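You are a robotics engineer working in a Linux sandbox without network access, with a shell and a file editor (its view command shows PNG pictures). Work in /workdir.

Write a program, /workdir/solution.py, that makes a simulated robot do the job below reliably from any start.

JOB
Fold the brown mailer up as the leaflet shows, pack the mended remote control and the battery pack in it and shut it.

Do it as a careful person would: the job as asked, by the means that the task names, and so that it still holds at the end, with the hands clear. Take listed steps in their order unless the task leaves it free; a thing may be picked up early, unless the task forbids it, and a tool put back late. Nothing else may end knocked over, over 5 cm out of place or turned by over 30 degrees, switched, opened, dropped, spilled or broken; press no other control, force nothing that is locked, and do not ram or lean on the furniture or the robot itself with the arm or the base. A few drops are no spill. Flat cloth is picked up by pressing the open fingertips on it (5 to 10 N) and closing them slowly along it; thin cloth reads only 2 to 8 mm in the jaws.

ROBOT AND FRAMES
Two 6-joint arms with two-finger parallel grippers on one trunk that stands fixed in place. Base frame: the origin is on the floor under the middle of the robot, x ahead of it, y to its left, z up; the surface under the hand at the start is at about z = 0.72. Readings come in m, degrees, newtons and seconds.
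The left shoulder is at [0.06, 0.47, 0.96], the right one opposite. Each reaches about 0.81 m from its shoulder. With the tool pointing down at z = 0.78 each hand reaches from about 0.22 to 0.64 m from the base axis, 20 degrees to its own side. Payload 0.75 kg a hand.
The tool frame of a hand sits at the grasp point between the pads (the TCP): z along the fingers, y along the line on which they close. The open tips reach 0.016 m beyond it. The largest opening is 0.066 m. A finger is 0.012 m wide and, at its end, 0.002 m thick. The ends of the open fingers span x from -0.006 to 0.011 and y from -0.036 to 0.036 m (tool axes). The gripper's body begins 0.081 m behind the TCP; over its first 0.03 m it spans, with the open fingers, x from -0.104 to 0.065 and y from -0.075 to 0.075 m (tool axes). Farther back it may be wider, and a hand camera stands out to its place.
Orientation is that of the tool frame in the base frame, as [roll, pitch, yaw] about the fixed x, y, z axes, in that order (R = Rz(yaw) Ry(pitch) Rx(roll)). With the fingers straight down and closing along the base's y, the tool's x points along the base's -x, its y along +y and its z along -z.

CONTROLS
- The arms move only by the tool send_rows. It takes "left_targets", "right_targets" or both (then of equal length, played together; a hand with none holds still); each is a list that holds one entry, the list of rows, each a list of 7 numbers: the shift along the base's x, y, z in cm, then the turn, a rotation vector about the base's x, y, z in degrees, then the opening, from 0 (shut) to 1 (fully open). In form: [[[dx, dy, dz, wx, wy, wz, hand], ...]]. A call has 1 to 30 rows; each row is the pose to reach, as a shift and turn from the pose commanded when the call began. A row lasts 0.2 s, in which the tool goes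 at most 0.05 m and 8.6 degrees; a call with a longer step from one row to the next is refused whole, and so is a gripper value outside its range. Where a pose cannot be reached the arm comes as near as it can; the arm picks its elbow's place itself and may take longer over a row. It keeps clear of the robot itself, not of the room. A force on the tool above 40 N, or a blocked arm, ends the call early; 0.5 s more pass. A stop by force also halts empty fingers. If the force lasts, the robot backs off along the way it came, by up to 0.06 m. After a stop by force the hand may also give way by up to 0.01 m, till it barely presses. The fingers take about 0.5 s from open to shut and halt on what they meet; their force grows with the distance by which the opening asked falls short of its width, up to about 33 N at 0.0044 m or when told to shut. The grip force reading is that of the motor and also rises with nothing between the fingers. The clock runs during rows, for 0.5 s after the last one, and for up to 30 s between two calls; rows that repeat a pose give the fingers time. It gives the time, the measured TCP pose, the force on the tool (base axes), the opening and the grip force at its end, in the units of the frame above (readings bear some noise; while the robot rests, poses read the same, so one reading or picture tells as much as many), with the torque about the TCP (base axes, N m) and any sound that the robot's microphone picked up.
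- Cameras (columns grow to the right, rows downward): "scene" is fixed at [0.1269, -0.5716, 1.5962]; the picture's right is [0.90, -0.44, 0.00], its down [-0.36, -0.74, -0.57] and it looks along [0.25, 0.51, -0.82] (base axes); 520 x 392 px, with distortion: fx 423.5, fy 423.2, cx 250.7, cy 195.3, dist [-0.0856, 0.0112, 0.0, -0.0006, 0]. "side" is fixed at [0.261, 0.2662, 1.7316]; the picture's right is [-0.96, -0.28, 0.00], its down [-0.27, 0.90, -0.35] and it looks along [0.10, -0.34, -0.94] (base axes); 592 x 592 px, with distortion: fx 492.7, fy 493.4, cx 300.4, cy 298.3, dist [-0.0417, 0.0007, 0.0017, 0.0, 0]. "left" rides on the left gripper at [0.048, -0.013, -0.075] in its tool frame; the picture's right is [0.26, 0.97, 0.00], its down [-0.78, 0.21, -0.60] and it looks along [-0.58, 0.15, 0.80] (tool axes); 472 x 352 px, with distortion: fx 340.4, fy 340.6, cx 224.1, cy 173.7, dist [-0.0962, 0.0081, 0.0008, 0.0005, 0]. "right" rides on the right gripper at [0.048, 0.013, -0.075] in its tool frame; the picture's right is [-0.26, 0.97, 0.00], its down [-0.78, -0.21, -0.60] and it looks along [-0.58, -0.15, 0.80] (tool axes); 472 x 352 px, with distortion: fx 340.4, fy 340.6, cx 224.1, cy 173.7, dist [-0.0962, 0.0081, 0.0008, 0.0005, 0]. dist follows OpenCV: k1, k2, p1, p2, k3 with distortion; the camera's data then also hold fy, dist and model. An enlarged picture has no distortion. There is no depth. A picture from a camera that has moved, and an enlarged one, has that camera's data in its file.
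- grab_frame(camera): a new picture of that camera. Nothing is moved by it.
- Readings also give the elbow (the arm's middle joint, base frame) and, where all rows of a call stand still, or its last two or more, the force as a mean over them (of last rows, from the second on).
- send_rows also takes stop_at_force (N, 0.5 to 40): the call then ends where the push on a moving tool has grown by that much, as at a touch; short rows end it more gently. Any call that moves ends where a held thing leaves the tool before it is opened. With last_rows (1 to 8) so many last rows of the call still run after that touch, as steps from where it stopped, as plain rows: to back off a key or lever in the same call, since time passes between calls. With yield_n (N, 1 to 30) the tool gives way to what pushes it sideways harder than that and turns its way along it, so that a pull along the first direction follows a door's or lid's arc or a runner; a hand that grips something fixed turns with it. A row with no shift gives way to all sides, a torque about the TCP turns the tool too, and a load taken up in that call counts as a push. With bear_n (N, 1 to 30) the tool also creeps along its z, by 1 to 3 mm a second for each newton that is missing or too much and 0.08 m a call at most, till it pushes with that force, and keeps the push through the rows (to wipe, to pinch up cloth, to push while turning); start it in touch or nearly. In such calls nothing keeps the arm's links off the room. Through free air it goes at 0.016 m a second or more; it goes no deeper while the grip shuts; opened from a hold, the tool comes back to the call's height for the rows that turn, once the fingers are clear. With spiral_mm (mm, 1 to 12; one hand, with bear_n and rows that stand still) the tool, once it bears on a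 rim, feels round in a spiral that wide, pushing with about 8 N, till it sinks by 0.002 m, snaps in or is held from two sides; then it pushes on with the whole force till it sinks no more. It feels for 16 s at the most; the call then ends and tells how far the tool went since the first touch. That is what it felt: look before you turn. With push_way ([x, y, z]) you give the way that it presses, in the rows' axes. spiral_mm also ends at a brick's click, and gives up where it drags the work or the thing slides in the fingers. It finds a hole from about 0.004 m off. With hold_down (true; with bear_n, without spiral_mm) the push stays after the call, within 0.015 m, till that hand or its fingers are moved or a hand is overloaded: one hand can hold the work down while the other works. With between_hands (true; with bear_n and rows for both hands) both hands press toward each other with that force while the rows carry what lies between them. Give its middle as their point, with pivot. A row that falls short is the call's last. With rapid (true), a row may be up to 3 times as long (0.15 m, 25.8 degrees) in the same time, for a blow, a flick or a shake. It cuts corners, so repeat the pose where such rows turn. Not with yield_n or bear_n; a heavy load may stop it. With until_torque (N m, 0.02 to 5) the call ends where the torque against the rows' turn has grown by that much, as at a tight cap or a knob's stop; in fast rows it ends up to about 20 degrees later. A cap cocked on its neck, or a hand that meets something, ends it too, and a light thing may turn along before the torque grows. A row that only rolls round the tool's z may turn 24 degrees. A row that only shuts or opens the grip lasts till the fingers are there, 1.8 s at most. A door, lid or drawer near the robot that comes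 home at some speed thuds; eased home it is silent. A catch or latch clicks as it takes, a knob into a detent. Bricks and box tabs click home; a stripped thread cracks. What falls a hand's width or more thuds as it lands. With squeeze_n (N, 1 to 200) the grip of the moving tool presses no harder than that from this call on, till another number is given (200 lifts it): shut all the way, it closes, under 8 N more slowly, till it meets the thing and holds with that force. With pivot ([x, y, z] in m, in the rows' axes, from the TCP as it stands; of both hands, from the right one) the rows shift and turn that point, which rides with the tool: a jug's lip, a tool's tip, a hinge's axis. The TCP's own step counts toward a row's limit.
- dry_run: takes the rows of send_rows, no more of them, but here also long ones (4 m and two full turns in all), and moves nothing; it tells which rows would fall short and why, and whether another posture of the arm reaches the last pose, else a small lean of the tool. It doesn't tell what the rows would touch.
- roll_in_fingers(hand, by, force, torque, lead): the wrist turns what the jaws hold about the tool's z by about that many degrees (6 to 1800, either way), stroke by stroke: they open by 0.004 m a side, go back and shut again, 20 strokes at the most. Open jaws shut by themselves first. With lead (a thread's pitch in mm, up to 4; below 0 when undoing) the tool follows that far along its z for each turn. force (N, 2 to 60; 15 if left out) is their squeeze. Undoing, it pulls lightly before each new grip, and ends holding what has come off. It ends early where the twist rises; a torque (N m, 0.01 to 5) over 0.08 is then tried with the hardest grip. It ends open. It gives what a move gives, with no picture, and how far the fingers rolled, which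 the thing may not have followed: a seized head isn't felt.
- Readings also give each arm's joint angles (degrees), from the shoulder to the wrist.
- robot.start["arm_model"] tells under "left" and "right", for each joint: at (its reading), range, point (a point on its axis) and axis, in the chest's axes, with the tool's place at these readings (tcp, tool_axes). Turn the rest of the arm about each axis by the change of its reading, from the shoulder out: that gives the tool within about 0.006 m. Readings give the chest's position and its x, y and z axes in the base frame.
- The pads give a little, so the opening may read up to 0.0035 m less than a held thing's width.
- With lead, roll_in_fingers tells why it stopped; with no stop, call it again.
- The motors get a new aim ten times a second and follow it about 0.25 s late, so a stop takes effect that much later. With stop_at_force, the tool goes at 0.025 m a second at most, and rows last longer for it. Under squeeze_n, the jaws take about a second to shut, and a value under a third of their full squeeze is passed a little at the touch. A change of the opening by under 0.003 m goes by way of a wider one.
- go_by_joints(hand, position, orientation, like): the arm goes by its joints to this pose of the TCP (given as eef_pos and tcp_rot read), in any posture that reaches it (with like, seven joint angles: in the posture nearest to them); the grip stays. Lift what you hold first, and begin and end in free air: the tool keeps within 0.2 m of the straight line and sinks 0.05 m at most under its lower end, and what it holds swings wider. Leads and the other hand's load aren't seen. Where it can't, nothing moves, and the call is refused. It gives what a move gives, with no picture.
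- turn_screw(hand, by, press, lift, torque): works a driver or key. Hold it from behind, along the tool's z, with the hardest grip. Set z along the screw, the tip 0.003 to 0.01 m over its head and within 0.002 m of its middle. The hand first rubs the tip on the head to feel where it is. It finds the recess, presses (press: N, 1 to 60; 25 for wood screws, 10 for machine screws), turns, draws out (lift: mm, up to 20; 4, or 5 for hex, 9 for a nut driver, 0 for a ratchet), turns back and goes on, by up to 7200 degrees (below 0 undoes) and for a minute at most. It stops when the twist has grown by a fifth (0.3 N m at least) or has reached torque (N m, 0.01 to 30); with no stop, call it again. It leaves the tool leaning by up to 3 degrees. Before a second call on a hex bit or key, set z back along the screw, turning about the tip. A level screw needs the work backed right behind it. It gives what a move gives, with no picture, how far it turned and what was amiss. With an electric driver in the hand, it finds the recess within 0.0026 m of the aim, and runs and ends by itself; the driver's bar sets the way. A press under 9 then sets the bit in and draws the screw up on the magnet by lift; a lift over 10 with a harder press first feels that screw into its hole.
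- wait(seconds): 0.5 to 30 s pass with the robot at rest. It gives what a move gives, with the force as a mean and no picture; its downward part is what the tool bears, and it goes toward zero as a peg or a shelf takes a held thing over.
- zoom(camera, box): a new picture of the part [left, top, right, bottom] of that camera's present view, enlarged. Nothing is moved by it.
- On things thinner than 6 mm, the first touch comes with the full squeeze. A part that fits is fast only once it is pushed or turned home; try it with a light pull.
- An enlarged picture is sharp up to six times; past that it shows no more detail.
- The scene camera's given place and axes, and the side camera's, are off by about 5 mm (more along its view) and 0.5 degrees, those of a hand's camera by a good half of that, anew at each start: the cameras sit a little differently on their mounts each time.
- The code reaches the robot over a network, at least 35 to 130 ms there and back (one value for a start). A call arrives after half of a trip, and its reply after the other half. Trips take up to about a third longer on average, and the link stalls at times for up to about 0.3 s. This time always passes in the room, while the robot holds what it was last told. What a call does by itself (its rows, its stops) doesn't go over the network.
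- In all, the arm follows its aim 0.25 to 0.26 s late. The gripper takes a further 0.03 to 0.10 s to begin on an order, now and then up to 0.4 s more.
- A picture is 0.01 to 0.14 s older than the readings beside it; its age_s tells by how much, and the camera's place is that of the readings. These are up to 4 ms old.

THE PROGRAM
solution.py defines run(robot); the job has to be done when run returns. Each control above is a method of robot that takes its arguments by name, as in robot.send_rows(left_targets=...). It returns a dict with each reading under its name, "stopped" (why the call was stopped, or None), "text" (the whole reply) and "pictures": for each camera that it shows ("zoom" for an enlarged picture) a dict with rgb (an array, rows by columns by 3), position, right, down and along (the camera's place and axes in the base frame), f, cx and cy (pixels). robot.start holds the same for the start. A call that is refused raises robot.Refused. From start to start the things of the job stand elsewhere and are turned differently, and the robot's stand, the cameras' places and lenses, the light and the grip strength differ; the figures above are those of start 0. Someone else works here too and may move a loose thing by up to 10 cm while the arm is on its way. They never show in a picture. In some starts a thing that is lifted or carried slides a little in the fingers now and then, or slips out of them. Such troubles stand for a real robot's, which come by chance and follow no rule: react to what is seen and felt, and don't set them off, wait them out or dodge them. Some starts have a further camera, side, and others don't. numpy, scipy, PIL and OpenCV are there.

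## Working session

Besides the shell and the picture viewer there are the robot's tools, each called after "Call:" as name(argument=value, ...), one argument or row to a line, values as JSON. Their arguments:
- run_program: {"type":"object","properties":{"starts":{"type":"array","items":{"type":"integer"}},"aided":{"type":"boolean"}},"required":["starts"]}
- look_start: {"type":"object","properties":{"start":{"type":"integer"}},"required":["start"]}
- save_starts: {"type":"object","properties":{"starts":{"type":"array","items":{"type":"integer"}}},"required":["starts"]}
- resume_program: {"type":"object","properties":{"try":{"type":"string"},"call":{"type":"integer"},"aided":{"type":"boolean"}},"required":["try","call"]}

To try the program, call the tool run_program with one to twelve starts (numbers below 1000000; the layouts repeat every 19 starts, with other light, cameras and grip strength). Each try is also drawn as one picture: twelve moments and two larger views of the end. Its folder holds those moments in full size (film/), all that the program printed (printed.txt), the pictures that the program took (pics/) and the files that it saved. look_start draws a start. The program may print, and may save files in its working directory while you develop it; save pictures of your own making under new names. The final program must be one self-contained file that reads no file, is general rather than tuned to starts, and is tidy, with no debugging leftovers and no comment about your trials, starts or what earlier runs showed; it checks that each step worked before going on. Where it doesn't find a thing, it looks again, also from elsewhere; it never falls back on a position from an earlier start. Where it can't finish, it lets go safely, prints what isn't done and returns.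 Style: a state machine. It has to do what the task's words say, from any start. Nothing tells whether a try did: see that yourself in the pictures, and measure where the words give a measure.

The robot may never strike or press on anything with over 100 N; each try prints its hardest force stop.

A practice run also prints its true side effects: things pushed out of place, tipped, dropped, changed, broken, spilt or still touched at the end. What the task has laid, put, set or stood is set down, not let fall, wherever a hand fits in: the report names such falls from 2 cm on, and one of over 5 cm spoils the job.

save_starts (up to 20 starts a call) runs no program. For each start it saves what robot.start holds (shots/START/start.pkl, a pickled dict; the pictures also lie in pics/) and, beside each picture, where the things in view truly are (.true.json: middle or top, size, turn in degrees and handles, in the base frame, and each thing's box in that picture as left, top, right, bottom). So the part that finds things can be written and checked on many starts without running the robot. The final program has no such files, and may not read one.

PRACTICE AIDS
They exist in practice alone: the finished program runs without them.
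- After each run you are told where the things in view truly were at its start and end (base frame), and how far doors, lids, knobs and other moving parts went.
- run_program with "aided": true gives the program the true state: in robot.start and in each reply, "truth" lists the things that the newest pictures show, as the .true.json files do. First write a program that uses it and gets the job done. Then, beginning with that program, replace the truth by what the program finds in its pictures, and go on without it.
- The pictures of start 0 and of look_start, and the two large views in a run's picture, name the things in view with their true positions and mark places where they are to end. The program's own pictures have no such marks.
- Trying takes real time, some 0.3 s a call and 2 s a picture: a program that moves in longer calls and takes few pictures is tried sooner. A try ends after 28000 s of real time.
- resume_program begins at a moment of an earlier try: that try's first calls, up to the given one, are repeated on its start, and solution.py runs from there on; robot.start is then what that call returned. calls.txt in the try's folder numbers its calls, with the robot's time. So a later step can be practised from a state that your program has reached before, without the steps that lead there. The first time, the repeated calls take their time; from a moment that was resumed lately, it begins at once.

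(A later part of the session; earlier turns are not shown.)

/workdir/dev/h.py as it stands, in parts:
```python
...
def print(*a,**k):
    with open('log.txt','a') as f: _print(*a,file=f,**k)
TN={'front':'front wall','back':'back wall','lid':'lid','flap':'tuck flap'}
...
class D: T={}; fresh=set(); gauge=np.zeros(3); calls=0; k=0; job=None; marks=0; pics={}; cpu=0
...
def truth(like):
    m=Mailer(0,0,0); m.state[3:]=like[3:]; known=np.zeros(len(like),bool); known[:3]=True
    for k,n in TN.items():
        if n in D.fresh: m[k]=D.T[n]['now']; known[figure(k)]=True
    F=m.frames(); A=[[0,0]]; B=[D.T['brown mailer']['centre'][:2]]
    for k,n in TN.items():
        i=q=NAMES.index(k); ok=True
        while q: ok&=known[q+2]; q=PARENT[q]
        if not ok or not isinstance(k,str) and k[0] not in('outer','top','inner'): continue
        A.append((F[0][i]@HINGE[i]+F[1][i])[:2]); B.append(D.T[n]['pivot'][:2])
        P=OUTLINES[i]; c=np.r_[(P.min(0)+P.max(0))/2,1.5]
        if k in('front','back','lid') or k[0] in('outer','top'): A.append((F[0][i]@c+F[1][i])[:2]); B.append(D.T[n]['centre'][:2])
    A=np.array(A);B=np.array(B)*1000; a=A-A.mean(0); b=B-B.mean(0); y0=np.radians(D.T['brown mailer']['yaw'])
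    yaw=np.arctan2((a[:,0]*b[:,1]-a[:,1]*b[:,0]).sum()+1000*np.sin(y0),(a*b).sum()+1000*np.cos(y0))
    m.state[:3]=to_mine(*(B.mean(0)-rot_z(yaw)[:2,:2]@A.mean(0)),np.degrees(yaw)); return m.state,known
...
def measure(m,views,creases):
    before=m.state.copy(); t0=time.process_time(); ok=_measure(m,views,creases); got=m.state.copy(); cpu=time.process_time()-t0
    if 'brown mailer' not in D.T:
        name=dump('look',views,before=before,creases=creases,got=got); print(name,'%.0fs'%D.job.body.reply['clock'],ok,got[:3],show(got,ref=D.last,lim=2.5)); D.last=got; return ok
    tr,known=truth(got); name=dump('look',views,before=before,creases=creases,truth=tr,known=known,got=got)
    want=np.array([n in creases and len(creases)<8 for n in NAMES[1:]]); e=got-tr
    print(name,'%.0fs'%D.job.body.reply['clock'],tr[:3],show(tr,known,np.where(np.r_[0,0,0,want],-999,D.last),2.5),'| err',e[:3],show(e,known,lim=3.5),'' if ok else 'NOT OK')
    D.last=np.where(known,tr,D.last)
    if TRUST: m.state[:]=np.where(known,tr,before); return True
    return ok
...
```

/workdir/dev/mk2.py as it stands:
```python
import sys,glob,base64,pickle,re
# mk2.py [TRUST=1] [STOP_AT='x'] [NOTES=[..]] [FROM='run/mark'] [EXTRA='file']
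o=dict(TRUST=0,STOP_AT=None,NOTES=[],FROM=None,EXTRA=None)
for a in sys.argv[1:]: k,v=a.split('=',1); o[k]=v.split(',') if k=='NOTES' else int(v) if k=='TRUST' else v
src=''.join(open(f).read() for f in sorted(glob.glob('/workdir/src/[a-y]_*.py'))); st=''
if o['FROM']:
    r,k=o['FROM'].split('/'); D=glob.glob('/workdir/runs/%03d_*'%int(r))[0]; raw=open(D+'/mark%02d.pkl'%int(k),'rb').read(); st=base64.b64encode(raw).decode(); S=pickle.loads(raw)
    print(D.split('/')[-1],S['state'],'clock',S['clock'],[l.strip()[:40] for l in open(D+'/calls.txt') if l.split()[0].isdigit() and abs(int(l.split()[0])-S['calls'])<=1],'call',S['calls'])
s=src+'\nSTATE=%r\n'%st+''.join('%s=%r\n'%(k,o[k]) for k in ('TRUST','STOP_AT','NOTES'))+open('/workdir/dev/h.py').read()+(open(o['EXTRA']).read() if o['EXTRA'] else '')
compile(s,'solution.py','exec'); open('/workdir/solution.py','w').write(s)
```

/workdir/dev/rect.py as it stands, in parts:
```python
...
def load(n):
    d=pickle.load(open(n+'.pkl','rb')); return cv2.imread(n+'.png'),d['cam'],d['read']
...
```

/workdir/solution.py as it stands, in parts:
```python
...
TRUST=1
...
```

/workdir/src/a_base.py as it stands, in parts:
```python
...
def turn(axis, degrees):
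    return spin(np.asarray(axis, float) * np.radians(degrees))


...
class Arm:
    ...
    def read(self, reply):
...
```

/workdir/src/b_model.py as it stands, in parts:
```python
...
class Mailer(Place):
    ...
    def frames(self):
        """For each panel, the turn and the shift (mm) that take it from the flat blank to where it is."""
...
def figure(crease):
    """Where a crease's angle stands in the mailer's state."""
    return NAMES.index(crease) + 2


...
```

```bash
cd /workdir && grep -A32 'm5 lid_up' runs/077_start0/log.txt | cut -c1-170; python3 - <<'E'
import pickle
for k in (6,9,10):
    d=pickle.load(open('/workdir/runs/077_start0/look%02d.pkl'%k,'rb')); print(sorted(d['fresh']))
E
```

```text
-- m5 lid_up (call 59)
     raise_back:1101 l miss [ 1.2 -1.1 -0.5] F [-3.2  0.5 16. ] op 66.0 box [0.2 0.  0. ] 
     raise_back:1101 l miss [ 2.2  0.8 -0.5] F [-6.1  8.1 14.1] op 63.5 box [ 1.3 -0.   0.5] 
     raise_back:1106 l miss [ 3.9 -2.8 -0.9] F [-4.8  5.4 14.4] op 62.5 box [0.2 1.6 0.8] back=10
     raise_back:1107 l miss [ 1.  -2.4  2.2] F [ 0.8  0.3 -1.7] op 65.8 box [-2.   2.8  0.7] 
     raise_back:1108 l miss [-3.   2.2  2.8] F [-2.3  0.3 17.8] op 0.0 box [-0.3  0.9  1.1] back=7 lid=5
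     raise_back:1114 r miss [ 0.2  0.8 -5.7] F [-1.7  3.5 -4.5] op 39.7 box [-0.8 -0.  -0.5] back=38
     raise_back:1115 l miss [-2.   4.3  0.4] F [-2.3  2.5 -2.7] op 0.0 box [-0.6 -0.9 -0.5] back=37
look06 123s [313.1   3.9 -91.3]  | err [-0.2  0.   0. ]  
-- m7 front_wall (call 76)
     slide:1065 l miss [0.6 1.  0.2] F [-2.   2.6 -1.2] op 0.0 box [67.5 -4.1  0.8] 
look07 135s [380.6  -0.2 -90.4]  | err [-0.5 -0.4  0. ]  
     pinch_up:1086 r miss [ 0.1 -2.7  0.4] F [-4.1  1.4 23.3] op 65.7 box [ 0.  -0.2 -0. ] back=34
     pinch_up:1086 r miss [ 0.6 -6.2  0.3] F [-0.9 -0.7 23.6] op 58.4 box [-2.9 -0.8 -0.3] back=34
     pinch_up:1093 r miss [ 1.3 -7.2 -0.5] F [ 1.2 -5.8 24.6] op 58.2 box [-4.  -0.   0.4] front=23 back=34
     pinch_up:1093 r miss [ 1.4 -7.4 -0. ] F [ 4.2 -7.4 28.1] op 58.2 box [-4.  -0.   0.4] front=41 back=34
     pinch_up:1094 r miss [ 0.2 -3.4  2. ] F [-2.9  3.  -2.5] op 66.0 box [-3.9 -0.   0.4] front=15 back=34
look08 151s [376.6  -0.2 -90. ] Rfe=0 Lfe=1 | err [-1.1  0.1  0.1]  
     fold_front:1133 l miss [-0.7  0.7  0. ] F [-1.4 -0.5 15.6] op 0.0 box [ 0.1 -0.  -0. ] back=34
     fold_front:1139 r miss [-1.2  0.2  0.8] F [-1.7  1.1  1.6] op 25.8 box [8.3 2.5 1.2] front=42 back=34
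     fold_front:1141 l miss [1.1 3.  0.1] F [-5.3  2.2 14. ] op 0.0 box [8.3 1.7 1.3] front=42 back=34
     fold_front:1144 r miss [-3.6 -2.1  3.6] F [ 0.2 -4.2 13.1] op 26.2 box [8.3 1.7 1.3] front=142 back=34 Rfe=-15 Lfe=-15
     fold_front:1147 r miss [-2.6  1.4 -1.7] F [-2.2  2.2 -1.7] op 25.7 box [8.4 1.8 1.4] front=85 back=34 Rfe=-8 Lfe=-8
     fold_front:1148 l miss [-0.2  1.3  0.4] F [-2.6  3.8 -1. ] op 0.0 box [8.1 2.  1.4] front=85 Rfe=-8 Lfe=-8
look09 186s [384.7   1.8 -88.6] Rfe=-8 Lfe=-8 | err [-0.4 -0.3  0. ] Rfe=10 Lfe=10 
-- m10 back_wall (call 108)
     fold_back:1157 l miss [-0.5 -0.2  0.2] F [-1.8  0.9 18.3] op 65.8 box [ 0.1 -0.   0. ] back=34
     fold_back:1162 r miss [-0.9 -5.8 -4.7] F [-0.3 -0.6  1.2] op 27.7 box [ 0.1  0.  -0. ] back=34
     fold_back:1163 l miss [-1.2  0.8  2.1] F [-3.4  5.3 -2.2] op 0.2 box [ 0.1 -0.1  0. ] back=34
     fold_back:1170 l miss [ 10.9  -6.2 -15.5] F [ 1.9 -1.6  1.5] op 0.2 box [ 0.1 -0.1  0. ] back=34
     fold_back:1173 l miss [2.1 2.  0.1] F [-2.8  6.2 -2.3] op 0.2 box [ 0.  -0.1  0. ] 
     fold_back:1178 r miss [ 1.7  1.2 -2. ] F [-1.1  3.3 -2.5] op 52.7 box [-0.  0. -0.] 
look10 227s [384.7   1.8 -88.6] Rbe=0 Lbe=1 | err [-0.5 -0.2  0. ]  
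['battery pack', 'brown mailer', 'inside', 'left back ear', 'left front ear', 'left inner wall', 'left lid wing', 'left outer wall', 'left wall top', 'mended remote control', 'right back ear', 'right front ear', 'right inner wall', 'right lid wing', 'right outer wall', 'right wall top']
['battery pack', 'brown mailer', 'inside', 'left back ear', 'left front ear', 'left inner wall', 'left lid wing', 'left outer wall', 'left wall top', 'mended remote control', 'right back ear', 'right front ear', 'right inner wall', 'right lid wing', 'right outer wall', 'right wall top']
['battery pack', 'brown mailer', 'inside', 'left back ear', 'left front ear', 'left inner wall', 'left lid wing', 'left outer wall', 'left wall top', 'mended remote control', 'right back ear', 'right front ear', 'right inner wall', 'right lid wing', 'right outer wall', 'right wall top']
```

View /workdir/runs/077_start0/film.png

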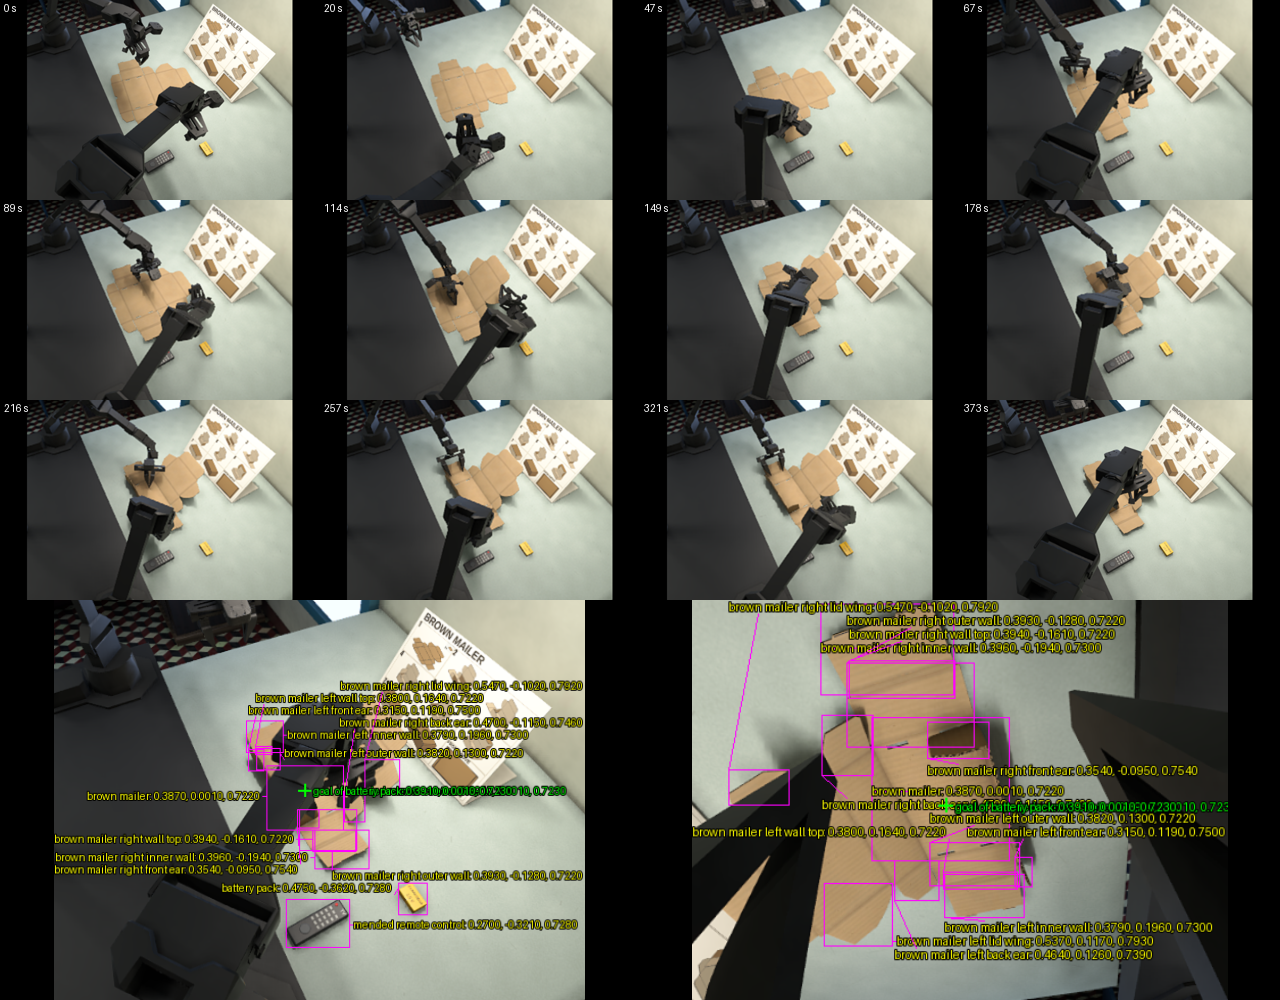

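```bash
cd /workdir && python3 - <<'E'
import pickle
d=pickle.load(open('/workdir/runs/077_start0/look09.pkl','rb'))
for n in ('brown mailer','inside','right back ear','right lid wing','right front ear','right outer wall','battery pack'): print(d['T'][n])
E
grep -A12 'look09' runs/077_start1/log.txt | cut -c1-170
```

```text
{'name': 'brown mailer', 'centre': [0.383, -0.001, 0.721], 'size': [0.196, 0.118, 0.003], 'yaw': -89.0, 'tilt': 0, 'foot_top_z': [0.72, 0.723]}
{'name': 'brown mailer inside', 'top': [0.387, -0.001, 0.723], 'size': [0.152, 0.091], 'yaw': -89.0}
{'name': 'brown mailer right back ear', 'centre': [0.47, -0.12, 0.738], 'handles': [[0.467, -0.141, 0.736]], 'moves': 'turns', 'axis': [-0.83, -0.02, -0.55], 'pivot': [0.471, -0.094, 0.739], 'now': 0.0, 'shut_open': [90.0, 0.0]}
{'name': 'brown mailer right lid wing', 'centre': [0.544, -0.107, 0.788], 'handles': [[0.555, -0.128, 0.795]], 'moves': 'turns', 'axis': [-0.82, -0.02, -0.57], 'pivot': [0.541, -0.084, 0.787], 'now': -1.2, 'shut_open': [90.0, 0.0]}
{'name': 'brown mailer right front ear', 'centre': [0.321, -0.123, 0.75], 'handles': [[0.319, -0.144, 0.746]], 'moves': 'turns', 'axis': [-0.09, 0.0, 1.0], 'pivot': [0.324, -0.097, 0.753], 'now': -7.7, 'shut_open': [90.0, 0.0]}
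{'name': 'brown mailer right outer wall', 'centre': [0.386, -0.13, 0.722], 'moves': 'turns', 'axis': [-1.0, -0.02, 0.0], 'pivot': [0.386, -0.099, 0.721], 'now': 0.1, 'shut_open': [90.0, 0.0]}
{'name': 'battery pack', 'centre': [0.475, -0.362, 0.728], 'size': [0.056, 0.034, 0.016], 'yaw': -88.0, 'tilt': 0, 'foot_top_z': [0.72, 0.736]}
look09 151s [383.4  -1.2 -90. ]  | err [-0.3  0.2 -0. ]  
     pinch_up:1086 r miss [-0.5 -1.8  0.1] F [-4.6  4.2 20.2] op 65.7 box [ 0.6  0.6 -0. ] back=33
     pinch_up:1086 r miss [ 0.  -4.8 -0.2] F [-0.3 -0.9 21.6] op 58.7 box [-3.   0.7  0.3] back=33
     pinch_up:1093 r miss [ 0.8  0.7 -3.6] F [-0.6 -1.6 20.2] op 43.8 box [-4.1  0.8  0.7] back=33
     pinch_up:1093 r miss [ 0.9 -0.5 -6.3] F [-1.4 -4.  23.2] op 42.1 box [-4.   0.7  0.6] back=33
     pinch_up:1094 r miss [-1.3 -1.5 -1.2] F [-4.2  4.1 -1.7] op 66.0 box [-5.4  0.7  0. ] back=33
look10 167s [378.1  -0.5 -90. ] Rfe=0 Lfe=1 | err [-0.3  0.   0. ]  
     fold_front:1133 l miss [ 0.4  1.1 -0.3] F [-1.4  0.4 16.5] op 0.0 box [-0.  -0.1 -0. ] front=0 back=33
     fold_front:1139 r miss [-3.7  0.4  1.4] F [-0.9  0.4 -0.3] op 25.8 box [1.7 0.1 0.8] front=0 back=33
     fold_front:1141 l miss [ 0.9  0.7 -0.2] F [-2.3  0.8 14.8] op 0.0 box [ 1.7 -0.4  0.8] front=0 back=33
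     fold_front:1144 r miss [ 11.    7.9 -10.2] F [ 1. -1.  2.] op 25.8 box [ 1.7 -0.4  0.8] front=0 back=33
     fold_front:1147 r miss [ 0.6  2.9 -0. ] F [-2.5  2.9 -1.5] op 25.8 box [ 1.7 -0.2  0.8] front=0 back=33
     fold_front:1148 l miss [ 0.2  0.1 -1.7] F [-2.5  3.3 -1.3] op 0.0 box [ 1.7 -0.7  0.8] front=0
```

```bash
cd /workdir && python3 - <<'E'
s=open('dev/h.py').read()
a="    F=m.frames(); A=[[0,0]]"
b='''    Rb=turn(Z,D.T['brown mailer']['yaw'])
    for k,c,sg in (('front','front ear',1),('back','back ear',-1),('lid','wing',-1)):
        v=[q*np.array(D.T[TN[c,q]]['axis'])@Rb for q in (1,-1) if TN[c,q] in D.fresh]
        if v and not known[figure(k)] and (k!='lid' or known[figure('back')]):
            v=np.mean(v,0); m[k]=(np.degrees(np.arctan2(sg*v[2],-v[1]))+90)%360-90-(m['back'] if k=='lid' else 0); known[figure(k)]=True
    F=m.frames(); A=[[0,0]]'''
assert a in s; s=s.replace(a,b)
s=s.replace("        if not ok or not isinstance","        if not ok or n not in D.fresh or not isinstance")
s=s.replace("    if TRUST: m.state[:]=np.where(known,tr,before); return True","    if TRUST: m.state[:]=np.where(known,tr,before); return True")
open('dev/h.py','w').write(s)
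E
python3 dev/mk2.py TRUST=1 NOTES=pinch_up,raise_back,fold_front,fold_back,roll_side,raise_side,pack,shut_lid,fold_flap,fold_wing,slide
```

```text
(no output)
```

Call:
run_program(
  starts=[0,1,2,4],
  aided=true,
)

```text
start 0: the program ran to its end; ended at 785 s after 349 calls; force stops 0; side effects: none; picture: runs/078_start0/film.png
truly, at the start (base frame, m): brown mailer middle [0.339, 0.045, 0.721], turned -97.0 degrees; mended remote control middle [0.27, -0.321, 0.728], turned -86.0 degrees; brown mailer inside top [0.343, 0.044, 0.723], turned -97.0 degrees; battery pack middle [0.475, -0.362, 0.728], turned -88.0 degrees; brown mailer back wall middle [0.428, 0.034, 0.721], turned to -0.0 degrees (shut 90.0, open 0.0); brown mailer front wall middle [0.25, 0.055, 0.721], turned to 0.0 degrees (shut 90.0, open 0.0); brown mailer left outer wall middle [0.354, 0.173, 0.721], turned to -0.0 degrees (shut 90.0, open 0.0); brown mailer right outer wall middle [0.324, -0.083, 0.721], turned to -0.0 degrees (shut 90.0, open 0.0); brown mailer left back ear middle [0.441, 0.155, 0.721], turned to 0.0 degrees (shut 90.0, open 0.0); brown mailer right back ear middle [0.412, -0.086, 0.721], turned to 0.0 degrees (shut 90.0, open 0.0); brown mailer left front ear middle [0.265, 0.175, 0.721], turned to -0.0 degrees (shut 90.0, open 0.0); brown mailer left wall top middle [0.358, 0.206, 0.721], turned to 0.0 degrees (shut 90.0, open 0.0); brown mailer right front ear middle [0.237, -0.065, 0.721], turned to -0.0 degrees (shut 90.0, open 0.0); brown mailer lid middle [0.515, 0.024, 0.721], turned to -0.0 degrees (shut 90.0, open 0.0); brown mailer right wall top middle [0.32, -0.117, 0.721], turned to 0.0 degrees (shut 90.0, open 0.0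); brown mailer right inner wall middle [0.316, -0.15, 0.721], turned to 0.0 degrees (shut 90.0, open 0.0)
truly, at the end (base frame, m): brown mailer middle [0.386, 0.005, 0.721], turned -84.0 degrees; mended remote control middle [0.379, 0.005, 0.731], turned -177.0 degrees; battery pack middle [0.423, 0.009, 0.731], turned 98.0 degrees; brown mailer left lid wing middle [0.374, 0.091, 0.797], turned to 89.9 degrees (shut 90.0, open 0.0); brown mailer left wall top middle [0.377, 0.1, 0.783], turned to 83.7 degrees (shut 90.0, open 0.0); brown mailer right lid wing middle [0.392, -0.082, 0.797], turned to 88.1 degrees (shut 90.0, open 0.0); brown mailer right wall top middle [0.396, -0.09, 0.783], turned to 82.9 degrees (shut 90.0, open 0.0); brown mailer tuck flap middle [0.324, -0.001, 0.839], turned to 53.3 degrees (shut 90.0, open 0.0); brown mailer left outer wall middle [0.376, 0.103, 0.752], turned to 89.6 degrees (shut 90.0, open 0.0); brown mailer left front ear middle [0.345, 0.096, 0.75], turned to 89.5 degrees (shut 90.0, open 0.0); brown mailer left inner wall middle [0.377, 0.096, 0.753], turned to 95.5 degrees (shut 90.0, open 0.0); brown mailer right front ear middle [0.364, -0.093, 0.75], turned to 89.5 degrees (shut 90.0, open 0.0); brown mailer left back ear middle [0.408, 0.103, 0.75], turned to 89.5 degrees (shut 90.0, open 0.0); brown mailer right outer wall middle [0.396, -0.093, 0.752], turned to 89.6 degrees (shut 90.0, open 0.0); brown mailer lid middle [0.396, 0.006, 0.815], turned to 54.3 degrees (shut 90.0, open 0.0); brown mailer right inner wall middle [0.396, -0.086, 0.753], turned to 96.4 degrees (shut 90.0, open 0.0)
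truly, parts that move: brown mailer back wall turns from 90 (shut) to 0 (open) degrees: -0 at the start, -0 to 145.9 on the way, 91.3 at the end; brown mailer front wall turns from 90 (shut) to 0 (open) degrees: 0 at the start, 0 to 144 on the way, 91.3 at the end; brown mailer left outer wall turns from 90 (shut) to 0 (open) degrees: -0 at the start, -0.3 to 89.7 on the way, 89.6 at the end; brown mailer right outer wall turns from 90 (shut) to 0 (open) degrees: -0 at the start, -0.2 to 90.4 on the way, 89.6 at the end; brown mailer left back ear turns from 90 (shut) to 0 (open) degrees: 0 at the start, -22.4 to 147.1 on the way, 89.5 at the end; brown mailer right back ear turns from 90 (shut) to 0 (open) degrees: 0 at the start, -9.1 to 147.5 on the way, 89.5 at the end; brown mailer left front ear turns from 90 (shut) to 0 (open) degrees: -0 at the start, -21.3 to 145.7 on the way, 89.5 at the end; brown mailer left wall top turns from 90 (shut) to 0 (open) degrees: 0 at the start, 0 to 94.3 on the way, 83.7 at the end
Not done: could not shut the lid; the steps from 'shut' on are left.

start 1: the program ran to its end; ended at 785 s after 385 calls; force stops 0; side effects: none; picture: runs/078_start1/film.png
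truly, at the start (base frame, m): brown mailer middle [0.324, -0.006, 0.721], turned -129.0 degrees; mended remote control middle [0.304, -0.343, 0.728], turned -63.0 degrees; brown mailer inside top [0.327, -0.008, 0.723], turned -129.0 degrees; battery pack middle [0.454, -0.37, 0.728], turned -108.0 degrees; brown mailer front wall middle [0.255, 0.05, 0.721], turned to 0.0 degrees (shut 90.0, open 0.0); brown mailer right outer wall middle [0.244, -0.106, 0.721], turned to -0.0 degrees (shut 90.0, open 0.0); brown mailer right front ear middle [0.18, -0.045, 0.721], turned to -0.0 degrees (shut 90.0, open 0.0); brown mailer back wall middle [0.394, -0.061, 0.721], turned to -0.0 degrees (shut 90.0, open 0.0); brown mailer right wall top middle [0.223, -0.133, 0.721], turned to 0.0 degrees (shut 90.0, open 0.0); brown mailer right back ear middle [0.318, -0.155, 0.721], turned to 0.0 degrees (shut 90.0, open 0.0); brown mailer left outer wall middle [0.405, 0.095, 0.721], turned to -0.0 degrees (shut 90.0, open 0.0); brown mailer left front ear middle [0.331, 0.144, 0.721], turned to -0.0 degrees (shut 90.0, open 0.0); brown mailer right inner wall middle [0.202, -0.159, 0.721], turned to 0.0 degrees (shut 90.0, open 0.0); brown mailer left back ear middle [0.469, 0.034, 0.721], turned to 0.0 degrees (shut 90.0, open 0.0); brown mailer left wall top middle [0.426, 0.122, 0.721], turned to 0.0 degrees (shut 90.0, open 0.0); brown mailer right lid wing middle [0.395, -0.202, 0.721], turned to 0.0 degrees (shut 90.0, open 0.0)
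truly, at the end (base frame, m): brown mailer middle [0.364, 0.014, 0.721], turned -79.0 degrees; mended remote control middle [0.353, 0.013, 0.731], turned -169.0 degrees; brown mailer inside top [0.368, 0.015, 0.723], turned -79.0 degrees; battery pack middle [0.398, 0.021, 0.731], turned 102.0 degrees; brown mailer right lid wing middle [0.427, -0.066, 0.842], turned to 81.0 degrees (shut 90.0, open 0.0); brown mailer right wall top middle [0.382, -0.079, 0.783], turned to 79.3 degrees (shut 90.0, open 0.0); brown mailer right back ear middle [0.417, -0.073, 0.753], turned to 89.5 degrees (shut 90.0, open 0.0); brown mailer tuck flap middle [0.419, 0.025, 0.916], turned to 48.7 degrees (shut 90.0, open 0.0); brown mailer lid middle [0.433, 0.027, 0.84], turned to 0.5 degrees (shut 90.0, open 0.0); brown mailer right outer wall middle [0.382, -0.082, 0.752], turned to 89.6 degrees (shut 90.0, open 0.0); brown mailer right inner wall middle [0.381, -0.075, 0.754], turned to 99.9 degrees (shut 90.0, open 0.0); brown mailer right front ear middle [0.349, -0.085, 0.751], turned to 89.5 degrees (shut 90.0, open 0.0); brown mailer back wall middle [0.425, 0.026, 0.752], turned to 84.7 degrees (shut 90.0, open 0.0); brown mailer front wall middle [0.306, 0.003, 0.752], turned to 89.5 degrees (shut 90.0, open 0.0); brown mailer left lid wing middle [0.394, 0.112, 0.842], turned to 80.7 degrees (shut 90.0, open 0.0); brown mailer left wall top middle [0.347, 0.108, 0.783], turned to 81.1 degrees (shut 90.0, open 0.0)
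truly, parts that move: brown mailer front wall turns from 90 (shut) to 0 (open) degrees: 0 at the start, 0 to 143.8 on the way, 89.5 at the end; brown mailer right outer wall turns from 90 (shut) to 0 (open) degrees: -0 at the start, -0.3 to 90.4 on the way, 89.6 at the end; brown mailer right front ear turns from 90 (shut) to 0 (open) degrees: -0 at the start, -20.7 to 147 on the way, 89.5 at the end; brown mailer back wall turns from 90 (shut) to 0 (open) degrees: -0 at the start, -0 to 141.6 on the way, 84.7 at the end; brown mailer right wall top turns from 90 (shut) to 0 (open) degrees: 0 at the start, 0 to 83.7 on the way, 79.3 at the end; brown mailer right back ear turns from 90 (shut) to 0 (open) degrees: 0 at the start, -1.3 to 144.4 on the way, 89.5 at the end; brown mailer left outer wall turns from 90 (shut) to 0 (open) degrees: -0 at the start, -0.4 to 90.4 on the way, 89.6 at the end; brown mailer left front ear turns from 90 (shut) to 0 (open) degrees: -0 at the start, -20.7 to 145.7 on the way, 89.5 at the end
Not done: could not go on after mishaps; the steps from 'shut' on are left.

start 2: the program ran to its end; ended at 700 s after 321 calls; force stops 0; side effects: none; picture: runs/078_start2/film.png
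truly, at the start (base frame, m): brown mailer middle [0.326, 0.012, 0.721], turned -55.0 degrees; mended remote control middle [0.248, -0.323, 0.728], turned -93.0 degrees; brown mailer inside top [0.329, 0.014, 0.723], turned -55.0 degrees; battery pack middle [0.473, -0.335, 0.728], turned -110.0 degrees; brown mailer back wall middle [0.399, 0.064, 0.721], turned to -0.0 degrees (shut 90.0, open 0.0); brown mailer front wall middle [0.253, -0.04, 0.721], turned to 0.0 degrees (shut 90.0, open 0.0); brown mailer right outer wall middle [0.401, -0.093, 0.721], turned to -0.0 degrees (shut 90.0, open 0.0); brown mailer right back ear middle [0.468, -0.036, 0.721], turned to 0.0 degrees (shut 90.0, open 0.0); brown mailer left outer wall middle [0.251, 0.117, 0.721], turned to -0.0 degrees (shut 90.0, open 0.0); brown mailer left back ear middle [0.327, 0.162, 0.721], turned to 0.0 degrees (shut 90.0, open 0.0); brown mailer lid middle [0.47, 0.115, 0.721], turned to -0.0 degrees (shut 90.0, open 0.0); brown mailer right wall top middle [0.42, -0.121, 0.721], turned to 0.0 degrees (shut 90.0, open 0.0); brown mailer right front ear middle [0.324, -0.138, 0.721], turned to -0.0 degrees (shut 90.0, open 0.0); brown mailer left wall top middle [0.231, 0.145, 0.721], turned to 0.0 degrees (shut 90.0, open 0.0); brown mailer left front ear middle [0.184, 0.059, 0.721], turned to -0.0 degrees (shut 90.0, open 0.0); brown mailer right lid wing middle [0.535, 0.026, 0.721], turned to 0.0 degrees (shut 90.0, open 0.0)
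truly, at the end (base frame, m): brown mailer middle [0.448, 0.068, 0.721], turned -45.0 degrees; mended remote control middle [0.433, 0.058, 0.731], turned -137.0 degrees; brown mailer inside top [0.451, 0.071, 0.723], turned -45.0 degrees; battery pack middle [0.478, 0.095, 0.731], turned 135.0 degrees; brown mailer left lid wing middle [0.403, 0.179, 0.84], turned to 1.5 degrees (shut 90.0, open 0.0); brown mailer tuck flap middle [0.457, 0.077, 0.904], turned to 60.3 degrees (shut 90.0, open 0.0); brown mailer left wall top middle [0.381, 0.135, 0.783], turned to 81.4 degrees (shut 90.0, open 0.0); brown mailer lid middle [0.482, 0.102, 0.839], turned to 8.8 degrees (shut 90.0, open 0.0); brown mailer left outer wall middle [0.378, 0.138, 0.752], turned to 89.6 degrees (shut 90.0, open 0.0); brown mailer left back ear middle [0.403, 0.158, 0.75], turned to 89.5 degrees (shut 90.0, open 0.0); brown mailer left inner wall middle [0.383, 0.133, 0.754], turned to 97.8 degrees (shut 90.0, open 0.0); brown mailer left front ear middle [0.358, 0.112, 0.75], turned to 89.5 degrees (shut 90.0, open 0.0); brown mailer back wall middle [0.489, 0.11, 0.752], turned to 91.2 degrees (shut 90.0, open 0.0); brown mailer right lid wing middle [0.527, 0.026, 0.836], turned to 93.2 degrees (shut 90.0, open 0.0); brown mailer front wall middle [0.407, 0.027, 0.752], turned to 91.2 degrees (shut 90.0, open 0.0); brown mailer right front ear middle [0.493, -0.021, 0.75], turned to 89.5 degrees (shut 90.0, open 0.0)
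truly, parts that move: brown mailer back wall turns from 90 (shut) to 0 (open) degrees: -0 at the start, -0 to 145.4 on the way, 91.2 at the end; brown mailer front wall turns from 90 (shut) to 0 (open) degrees: 0 at the start, 0 to 145.3 on the way, 91.2 at the end; brown mailer right outer wall turns from 90 (shut) to 0 (open) degrees: -0 at the start, -0.3 to 90.4 on the way, 89.6 at the end; brown mailer right back ear turns from 90 (shut) to 0 (open) degrees: 0 at the start, -8.4 to 144.4 on the way, 89.5 at the end; brown mailer left outer wall turns from 90 (shut) to 0 (open) degrees: -0 at the start, -0.3 to 90.4 on the way, 89.6 at the end; brown mailer left back ear turns from 90 (shut) to 0 (open) degrees: 0 at the start, -21.1 to 142.8 on the way, 89.5 at the end; brown mailer lid turns from 90 (shut) to 0 (open) degrees: -0 at the start, -2.1 to 17.6 on the way, 8.8 at the end; brown mailer right wall top turns from 90 (shut) to 0 (open) degrees: 0 at the start, 0 to 89.7 on the way, 82.5 at the end
Not done: could not fold the lid's flaps with the left hand; the steps from 'lid flaps' on are left.

start 4: the program ran to its end; ended at 784 s after 371 calls; force stops 1, the hardest at 47 N; side effects: none; picture: runs/078_start4/film.png
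truly, at the start (base frame, m): brown mailer middle [0.281, 0.007, 0.721], turned -89.0 degrees; mended remote control middle [0.332, -0.328, 0.728], turned -115.0 degrees; brown mailer inside top [0.285, 0.007, 0.723], turned -89.0 degrees; battery pack middle [0.486, -0.394, 0.728], turned -116.0 degrees; brown mailer back wall middle [0.37, 0.008, 0.721], turned to -0.0 degrees (shut 90.0, open 0.0); brown mailer front wall middle [0.192, 0.005, 0.721], turned to 0.0 degrees (shut 90.0, open 0.0); brown mailer right outer wall middle [0.283, -0.122, 0.721], turned to -0.0 degrees (shut 90.0, open 0.0); brown mailer left outer wall middle [0.279, 0.136, 0.721], turned to -0.0 degrees (shut 90.0, open 0.0); brown mailer right back ear middle [0.371, -0.113, 0.721], turned to 0.0 degrees (shut 90.0, open 0.0); brown mailer right front ear middle [0.194, -0.116, 0.721], turned to -0.0 degrees (shut 90.0, open 0.0); brown mailer right inner wall middle [0.284, -0.19, 0.721], turned to 0.0 degrees (shut 90.0, open 0.0); brown mailer left back ear middle [0.367, 0.129, 0.721], turned to 0.0 degrees (shut 90.0, open 0.0); brown mailer right wall top middle [0.283, -0.156, 0.721], turned to 0.0 degrees (shut 90.0, open 0.0); brown mailer left front ear middle [0.191, 0.126, 0.721], turned to -0.0 degrees (shut 90.0, open 0.0); brown mailer lid middle [0.458, 0.009, 0.721], turned to -0.0 degrees (shut 90.0, open 0.0); brown mailer left wall top middle [0.278, 0.169, 0.721], turned to 0.0 degrees (shut 90.0, open 0.0)
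truly, at the end (base frame, m): brown mailer middle [0.366, -0.021, 0.721], turned -85.0 degrees; mended remote control middle [0.36, -0.018, 0.731], turned -177.0 degrees; brown mailer inside top [0.37, -0.02, 0.723], turned -85.0 degrees; battery pack middle [0.406, -0.02, 0.731], turned 95.0 degrees; brown mailer right wall top middle [0.374, -0.116, 0.782], turned to 93.9 degrees (shut 90.0, open 0.0); brown mailer left wall top middle [0.359, 0.074, 0.783], turned to 81.6 degrees (shut 90.0, open 0.0); brown mailer right front ear middle [0.341, -0.118, 0.751], turned to 89.5 degrees (shut 90.0, open 0.0); brown mailer right lid wing middle [0.373, -0.108, 0.758], turned to 89.0 degrees (shut 90.0, open 0.0); brown mailer right outer wall middle [0.374, -0.119, 0.752], turned to 89.6 degrees (shut 90.0, open 0.0); brown mailer right inner wall middle [0.374, -0.112, 0.752], turned to 85.5 degrees (shut 90.0, open 0.0); brown mailer right back ear middle [0.406, -0.113, 0.75], turned to 89.5 degrees (shut 90.0, open 0.0); brown mailer left outer wall middle [0.358, 0.078, 0.752], turned to 89.6 degrees (shut 90.0, open 0.0); brown mailer left lid wing middle [0.359, 0.066, 0.758], turned to 89.0 degrees (shut 90.0, open 0.0); brown mailer left inner wall middle [0.359, 0.07, 0.753], turned to 97.7 degrees (shut 90.0, open 0.0); brown mailer left front ear middle [0.325, 0.071, 0.751], turned to 89.5 degrees (shut 90.0, open 0.0); brown mailer left back ear middle [0.391, 0.077, 0.75], turned to 89.5 degrees (shut 90.0, open 0.0)
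truly, parts that move: brown mailer back wall turns from 90 (shut) to 0 (open) degrees: -0 at the start, -0 to 145 on the way, 91.2 at the end; brown mailer front wall turns from 90 (shut) to 0 (open) degrees: 0 at the start, 0 to 143.9 on the way, 89 at the end; brown mailer right outer wall turns from 90 (shut) to 0 (open) degrees: -0 at the start, -0.2 to 90.4 on the way, 89.6 at the end; brown mailer left outer wall turns from 90 (shut) to 0 (open) degrees: -0 at the start, -0.3 to 90.4 on the way, 89.6 at the end; brown mailer right back ear turns from 90 (shut) to 0 (open) degrees: 0 at the start, -7.6 to 147.2 on the way, 89.5 at the end; brown mailer right front ear turns from 90 (shut) to 0 (open) degrees: -0 at the start, -20.8 to 142.1 on the way, 89.5 at the end; brown mailer right inner wall turns from 90 (shut) to 0 (open) degrees: 0 at the start, -1.2 to 110.1 on the way, 85.5 at the end; brown mailer left back ear turns from 90 (shut) to 0 (open) degrees: 0 at the start, -20.1 to 143 on the way, 89.5 at the end
The mailer is folded, packed and shut.
```

```bash
cd /workdir; for d in runs/078_*; do echo == $d; grep -v '^     ' $d/log.txt | sed 's/| err \[[^]]*\]/|/' | cut -c1-160 | tail -n +8; done
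```

```text
== runs/078_start0
-- m5 lid_up (call 59)
look06 125s [307.9   6.8 -92.1] back=38 lid=1 |  
-- m7 front_wall (call 75)
look07 137s [382.2   2.6 -90.2] back=34 |  
look08 154s [379.3   3.9 -90.2] front=15 Rfe=0 Lfe=1 |  
look09 189s [387.    4.6 -88.9] front=85 Rfe=-8 Lfe=-8 | Rfe=11 Lfe=11 
-- m10 back_wall (call 108)
look10 231s [372.8   3.7 -92.8] back=86 lid=3 Rbe=-9 Lbe=-9 |  
-- m12 ears (call 120)
look11 280s [372.4   4.6 -93.3] front=82 back=81 Rfe=85 Rbe=87 | Lw=-4 
look12 329s [373.4   5.6 -93.3] front=81 back=80 Lfe=86 Lbe=87 | Lw=-4 
-- m15 walls_upright (call 149)
look13 363s [369.7   6.6 -91. ] front=86 back=87 | Lw=-4 
-- m17 side_walls (call 161)
look14 387s [371.2  13.8 -89.2] front=90 Ro=49 |  
   TEXT heard: click, click
look15 414s [372.3  14.6 -89.1] Rfe=90 Ro=90 Rt=82 Ri=97 | Rfe=-5 
look16 441s [373.8   9.5 -89.6] Rbe=90 Lo=48 | Rbe=-4 
   STOP stopped in row 21 (left hand): the held thing left the tool; the commanded 
   TEXT heard: click, click
look17 470s [374.7   8.7 -89.4] Lfe=90 Lbe=90 Lo=90 Lt=83 Li=97 | Lfe=-5 
-- m20 pack (call 214)
item18 False [ 271.5 -318.3    4. ] err [ 1.1 -0.6  0. ]
item19 True [ 271.5 -318.3    4. ] err [-88.1 -29.3  71. ]
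item20 False [ 280.5 -406.3   -4. ] err [ 1.3 -1.2 -2. ]
item21 True [ 280.5 -406.3   -4. ] err [-73.   47.1 -85. ]
look22 524s [376.7   6.5 -87.7]  |  
item23 True [ 476.5 -359.4  -88. ] err [ 0.2 -1.   1. ]
item24 True [ 476.5 -359.4  -88. ] err [-0.1  0.7  1. ]
look25 554s [376.7   6.5 -87.7]  |  
-- m24 lid_flaps (call 257)
   STOP stopped in row 3 (right hand): the held thing left the tool; the commanded 
   STOP stopped in row 1 (right hand): the held thing left the tool; the commanded 
   STOP stopped in row 1 (right hand): the held thing left the tool; the commanded 
look26 611s [380.7  12.7 -88.2] flap=53 Rw=86 | Lo=4 
look27 649s [381.9  10.5 -88.1] flap=53 Lw=90 |  
-- m27 shut (call 299)
look28 684s [383.1  10.7 -87.3] front=91 back=91 lid=54 flap=53 Rw=88 Lw=90 | lid=34 flap=37 
look29 716s [384.6   9.7 -86.1] lid=54 flap=53 Rw=88 Lw=90 | lid=34 flap=37 
look30 750s [386.1   8.6 -85.2] lid=54 flap=53 Rw=88 Lw=90 | lid=34 flap=37 
look31 785s [387.9   7.7 -84.2] lid=54 flap=53 Rw=88 Lw=90 | lid=34 flap=37 
Not done: could not shut the lid; the steps from 'shut' on are left.
== runs/078_start1
look06 85s [312.6   0.3 -91.7] Rt=9 |  
look07 104s [307.4   0.8 -90. ] Rt=17 |  
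look08 124s [304.8   2.2 -89.7] Lt=8 |  
look09 132s [312.3   0.5 -89.9]  |  
look10 151s [308.3  -0.5 -91.3] Lt=16 |  
-- m7 lid_up (call 102)
look11 190s [307.8  -1.1 -91.4] back=38 lid=0 |  
-- m9 front_wall (call 118)
look12 201s [372.9   2.9 -90.4] back=34 |  
look13 210s [382.9   1.1 -90.1]  |  
look14 225s [380.3   2.2 -89.5] front=15 Rfe=0 Lfe=1 |  
look15 259s [388.2   3.7 -88.4] front=85 Rfe=-8 Lfe=-8 | Rfe=10 Lfe=10 
-- m12 back_wall (call 155)
look16 302s [357.3   0.1 -89.3] back=83 lid=1 Rbe=-1 Lbe=-1 |  
-- m14 ears (call 169)
look17 312s [380.6   1.3 -89.7]  |  
look18 360s [381.2   0.2 -89.8] front=82 back=78 Rfe=87 Rbe=85 |  
look19 408s [381.3   0.9 -89.4] front=80 back=78 Lfe=86 Lbe=85 |  
-- m17 walls_upright (call 203)
look20 442s [375.8   2.8 -87.6] front=85 back=82 |  
look21 467s [372.3   4.9 -86.4] front=85 back=82 |  
-- m20 side_walls (call 227)
look22 490s [370.3   8.9 -85. ] front=89 Ro=50 |  
look23 516s [370.3  10.5 -84.6] back=85 Rfe=90 Ro=90 Rt=76 Ri=103 | Rfe=-5 Rt=5 Ri=-5 
look24 542s [370.1   6.8 -85.2] Rbe=90 Lo=49 | Rbe=-6 
   TEXT heard: click, click
look25 567s [369.6   7.4 -85. ] Lfe=90 Lbe=90 Lo=90 Lt=80 Li=99 | Lfe=-5 Lbe=-7 
-- m23 pack (call 278)
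item26 False [ 299.9 -345.4   26.4] err [-22.9 -11.4   0.6]
item27 True [ 299.9 -345.4   26.4] err [-98.2 -63.8  12.1]
look28 599s [369.   8. -85.]  |  
item29 False [ 449.6 -373.9 -108.6] err [-1.2 -0.7 -1.9]
item30 True [ 449.6 -373.9 -108.6] err [ 0.2 -0.3  0.6]
look31 634s [369.   8. -85.]  |  
-- m26 lid_flaps (call 315)
   STOP stopped in row 6 (right hand): the held thing left the tool; the commanded 
   STOP stopped in row 1 (right hand): the held thing left the tool; the commanded 
   STOP stopped in row 1 (right hand): the held thing left the tool; the commanded 
   STOP stopped in row 1 (right hand): the held thing left the tool; the commanded 
look32 690s [369.6  13.  -84.8] flap=55 Rw=81 |  
look33 727s [363.5  16.8 -80.6] front=91 back=91 flap=46 Lw=13 | Lw=73 
look34 764s [363.   13.8 -79.8] back=85 flap=49 Lw=81 | Rfe=-4 Lfe=-4 Lw=4 
-- m30 shut (call 375)
shut: the right arm cannot reach there
shut: the right arm cannot reach there
shut: the right arm cannot reach there
shut: the right arm cannot reach there
shut: the right arm cannot reach there
shut: the right arm cannot reach there
shut: the right arm cannot reach there
shut: the right arm cannot reach there
shut: the right arm cannot reach there
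Not done: could not go on after mishaps; the steps from 'shut' on are left.
== runs/078_start2
look06 94s [310.4   1.  -89.4] Lt=12 |  
-- m5 lid_up (call 64)
look07 134s [310.3   0.  -90. ] back=37 lid=3 |  
-- m7 front_wall (call 80)
look08 144s [380.8   1.4 -89.5] back=33 |  
look09 161s [380.1   3.4 -88.5] front=16 Rfe=0 Lfe=1 |  
look10 194s [388.6   5.4 -86.6] front=86 Rfe=-11 Lfe=-11 | Rfe=11 Lfe=13 
-- m10 back_wall (call 109)
look11 237s [376.7   3.4 -90.5] back=86 lid=4 Rbe=-8 Lbe=-8 |  
-- m12 ears (call 121)
look12 287s [376.3   3.4 -90.4] front=83 back=79 Rfe=85 Rbe=85 |  
look13 339s [376.6   3.4 -90.5] front=82 back=81 Lfe=86 Lbe=84 |  
-- m15 walls_upright (call 155)
look14 372s [374.1   3.4 -89.6] front=87 back=86 |  
-- m17 side_walls (call 166)
look15 396s [379.2  11.3 -88.4] front=90 Ro=49 |  
   STOP stopped in row 21 (right hand): the held thing left the tool; the commanded
   TEXT heard: click, click
look16 424s [379.1  10.7 -89. ] Rfe=90 Ro=90 Rt=82 Ri=98 | Rfe=-4 Rw=-4 
look17 449s [382.5   4.5 -89.7] Rbe=90 Lo=49 | Rbe=-5 
   TEXT heard: click, click
look18 474s [384.3   4.  -89.7] Lfe=90 Lbe=90 Lo=90 Lt=81 Li=99 | Lfe=-5 Lbe=-8 
-- m20 pack (call 214)
item19 False [ 246.8 -325.5   -3.5] err [ 0.9 -0.3 -0.5]
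item20 True [ 246.8 -325.5   -3.5] err [-118.9    1.5    6.5]
look21 507s [387.    4.  -89.6]  | front=4 
item22 True [ 471.7 -339.4 -110.5] err [ 0.   0.7 -0.5]
item23 True [ 471.7 -339.4 -110.5] err [0.1 0.7 0.5]
look24 541s [387.    4.  -89.6]  | front=4 
-- m23 lid_flaps (call 248)
   STOP stopped in row 19 (right hand): the held thing left the tool; the commanded
look25 594s [384.1   4.4 -92.6] back=91 flap=46 Rw=14 | flap=8 Rw=72 
look26 630s [384.3  -3.8 -94.2] flap=48 Rw=94 | Rw=-5 
look27 667s [444.4  20.9 -54.2] front=91 lid=8 flap=54 Lw=1 | lid=-8 flap=-6 Lw=84 
lid flaps: the left arm cannot reach there
look28 690s [450.3  64.  -45.2] flap=60 |  
lid flaps: the right arm cannot reach there
look29 695s [450.3  64.  -45.2]  |  
lid flaps: the right arm cannot reach there
look30 699s [450.3  64.  -45.2]  |  
Not done: could not fold the lid's flaps with the left hand; the steps from 'lid flaps' on are left.
== runs/078_start4
look06 90s [312.9   0.2 -89.5]  |  
look07 108s [309.    0.8 -89.9] Lt=13 |  
-- m6 lid_up (call 75)
look08 146s [307.3  -2.9 -90. ] back=37 lid=2 |  
-- m8 front_wall (call 91)
look09 157s [378.5   1.8 -89.7] back=33 |  
look10 173s [376.3   3.5 -89.3] front=17 Rfe=0 Lfe=1 |  
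look11 207s [383.1   5.  -88.1] front=85 Rfe=-8 Lfe=-8 | Rfe=10 Lfe=10 
-- m11 back_wall (call 122)
look12 249s [362.9   3.6 -93.9] back=85 lid=3 Rbe=-8 Lbe=-8 |  
-- m13 ears (call 135)
look13 258s [382.8   1.5 -91.1]  |  
look14 306s [382.3   1.4 -91.5] front=82 back=80 Rfe=84 Rbe=87 |  
look15 354s [382.4   0.3 -91.4] front=81 back=80 Lfe=85 Lbe=84 |  
-- m16 walls_upright (call 168)
look16 386s [381.   -0.3 -90.5] front=85 back=86 |  
-- m18 side_walls (call 179)
look17 410s [383.4   2.1 -89.4] front=89 Ro=49 |  
   TEXT heard: click, click
look18 436s [382.6   1.4 -89.5] Rfe=90 Rbe=90 Ro=90 Rt=81 Ri=99 | Rfe=-4 Rbe=-6 
look19 459s [386.1  -4.6 -91.1] Lo=49 |  
   STOP stopped in row 21 (left hand): the held thing left the tool; the commanded 
   TEXT heard: click, click
look20 488s [387.3  -3.9 -90.5] Lfe=90 Lo=90 Lt=81 Li=98 | Lfe=-5 
-- m21 pack (call 230)
item21 False [ 332.4 -328.3  -25.2] err [ 48.2 187.2 -61.8]
item22 False [ 332.4 -328.3  -25.2] err [-60.   55.9 -52.8]
look23 521s [389.2  -4.7 -90. ]  | front=4 
item24 True [ 486.1 -395.  -116.2] err [-10.1 -31.9  14.2]
item25 True [ 486.1 -395.  -116.2] err [ 0.  -0.6  0.7]
look26 554s [389.2  -4.7 -90. ]  |  
-- m24 lid_flaps (call 264)
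   STOP stopped in row 5 (right hand): the held thing left the tool; the commanded 
   STOP stopped (right hand): the held thing left the tool; the commanded pose is n
look27 610s [396.8 -13.2 -89.1] flap=55 Rw=82 | Rw=5 
look28 646s [396.3  -9.4 -84.8] flap=48 Lw=10 | lid=5 Lw=75 
look29 683s [392.7  -8.4 -82.2] back=91 flap=44 Lbe=90 Lw=11 | lid=4 Lbe=-6 Lw=74 
look30 717s [395.2  -8.1 -82.4] flap=46 Lw=87 |  
-- m29 shut (call 336)
   STOP stopped in row 21 (right hand): the held thing left the tool; the commanded
   STOP stopped in row 2 (right hand): the force on the tool passed its limit at 47
shut: stopped in row 2 (right hand): the force on the tool passed its limit at 47 N (the readings are from after the stop); the commanded pose is now the measur
look31 746s [375.6 -17.2 -83.8] lid=26 flap=79 Rt=95 Ri=85 | lid=-28 flap=-33 Rt=-14 Ri=13 
   STOP stopped in row 18 (right hand): the held thing left the tool; the commanded
look32 784s [367.9 -21.2 -85.6] lid=91 Rw=89 Lw=89 | lid=-8 
The mailer is folded, packed and shut.
```

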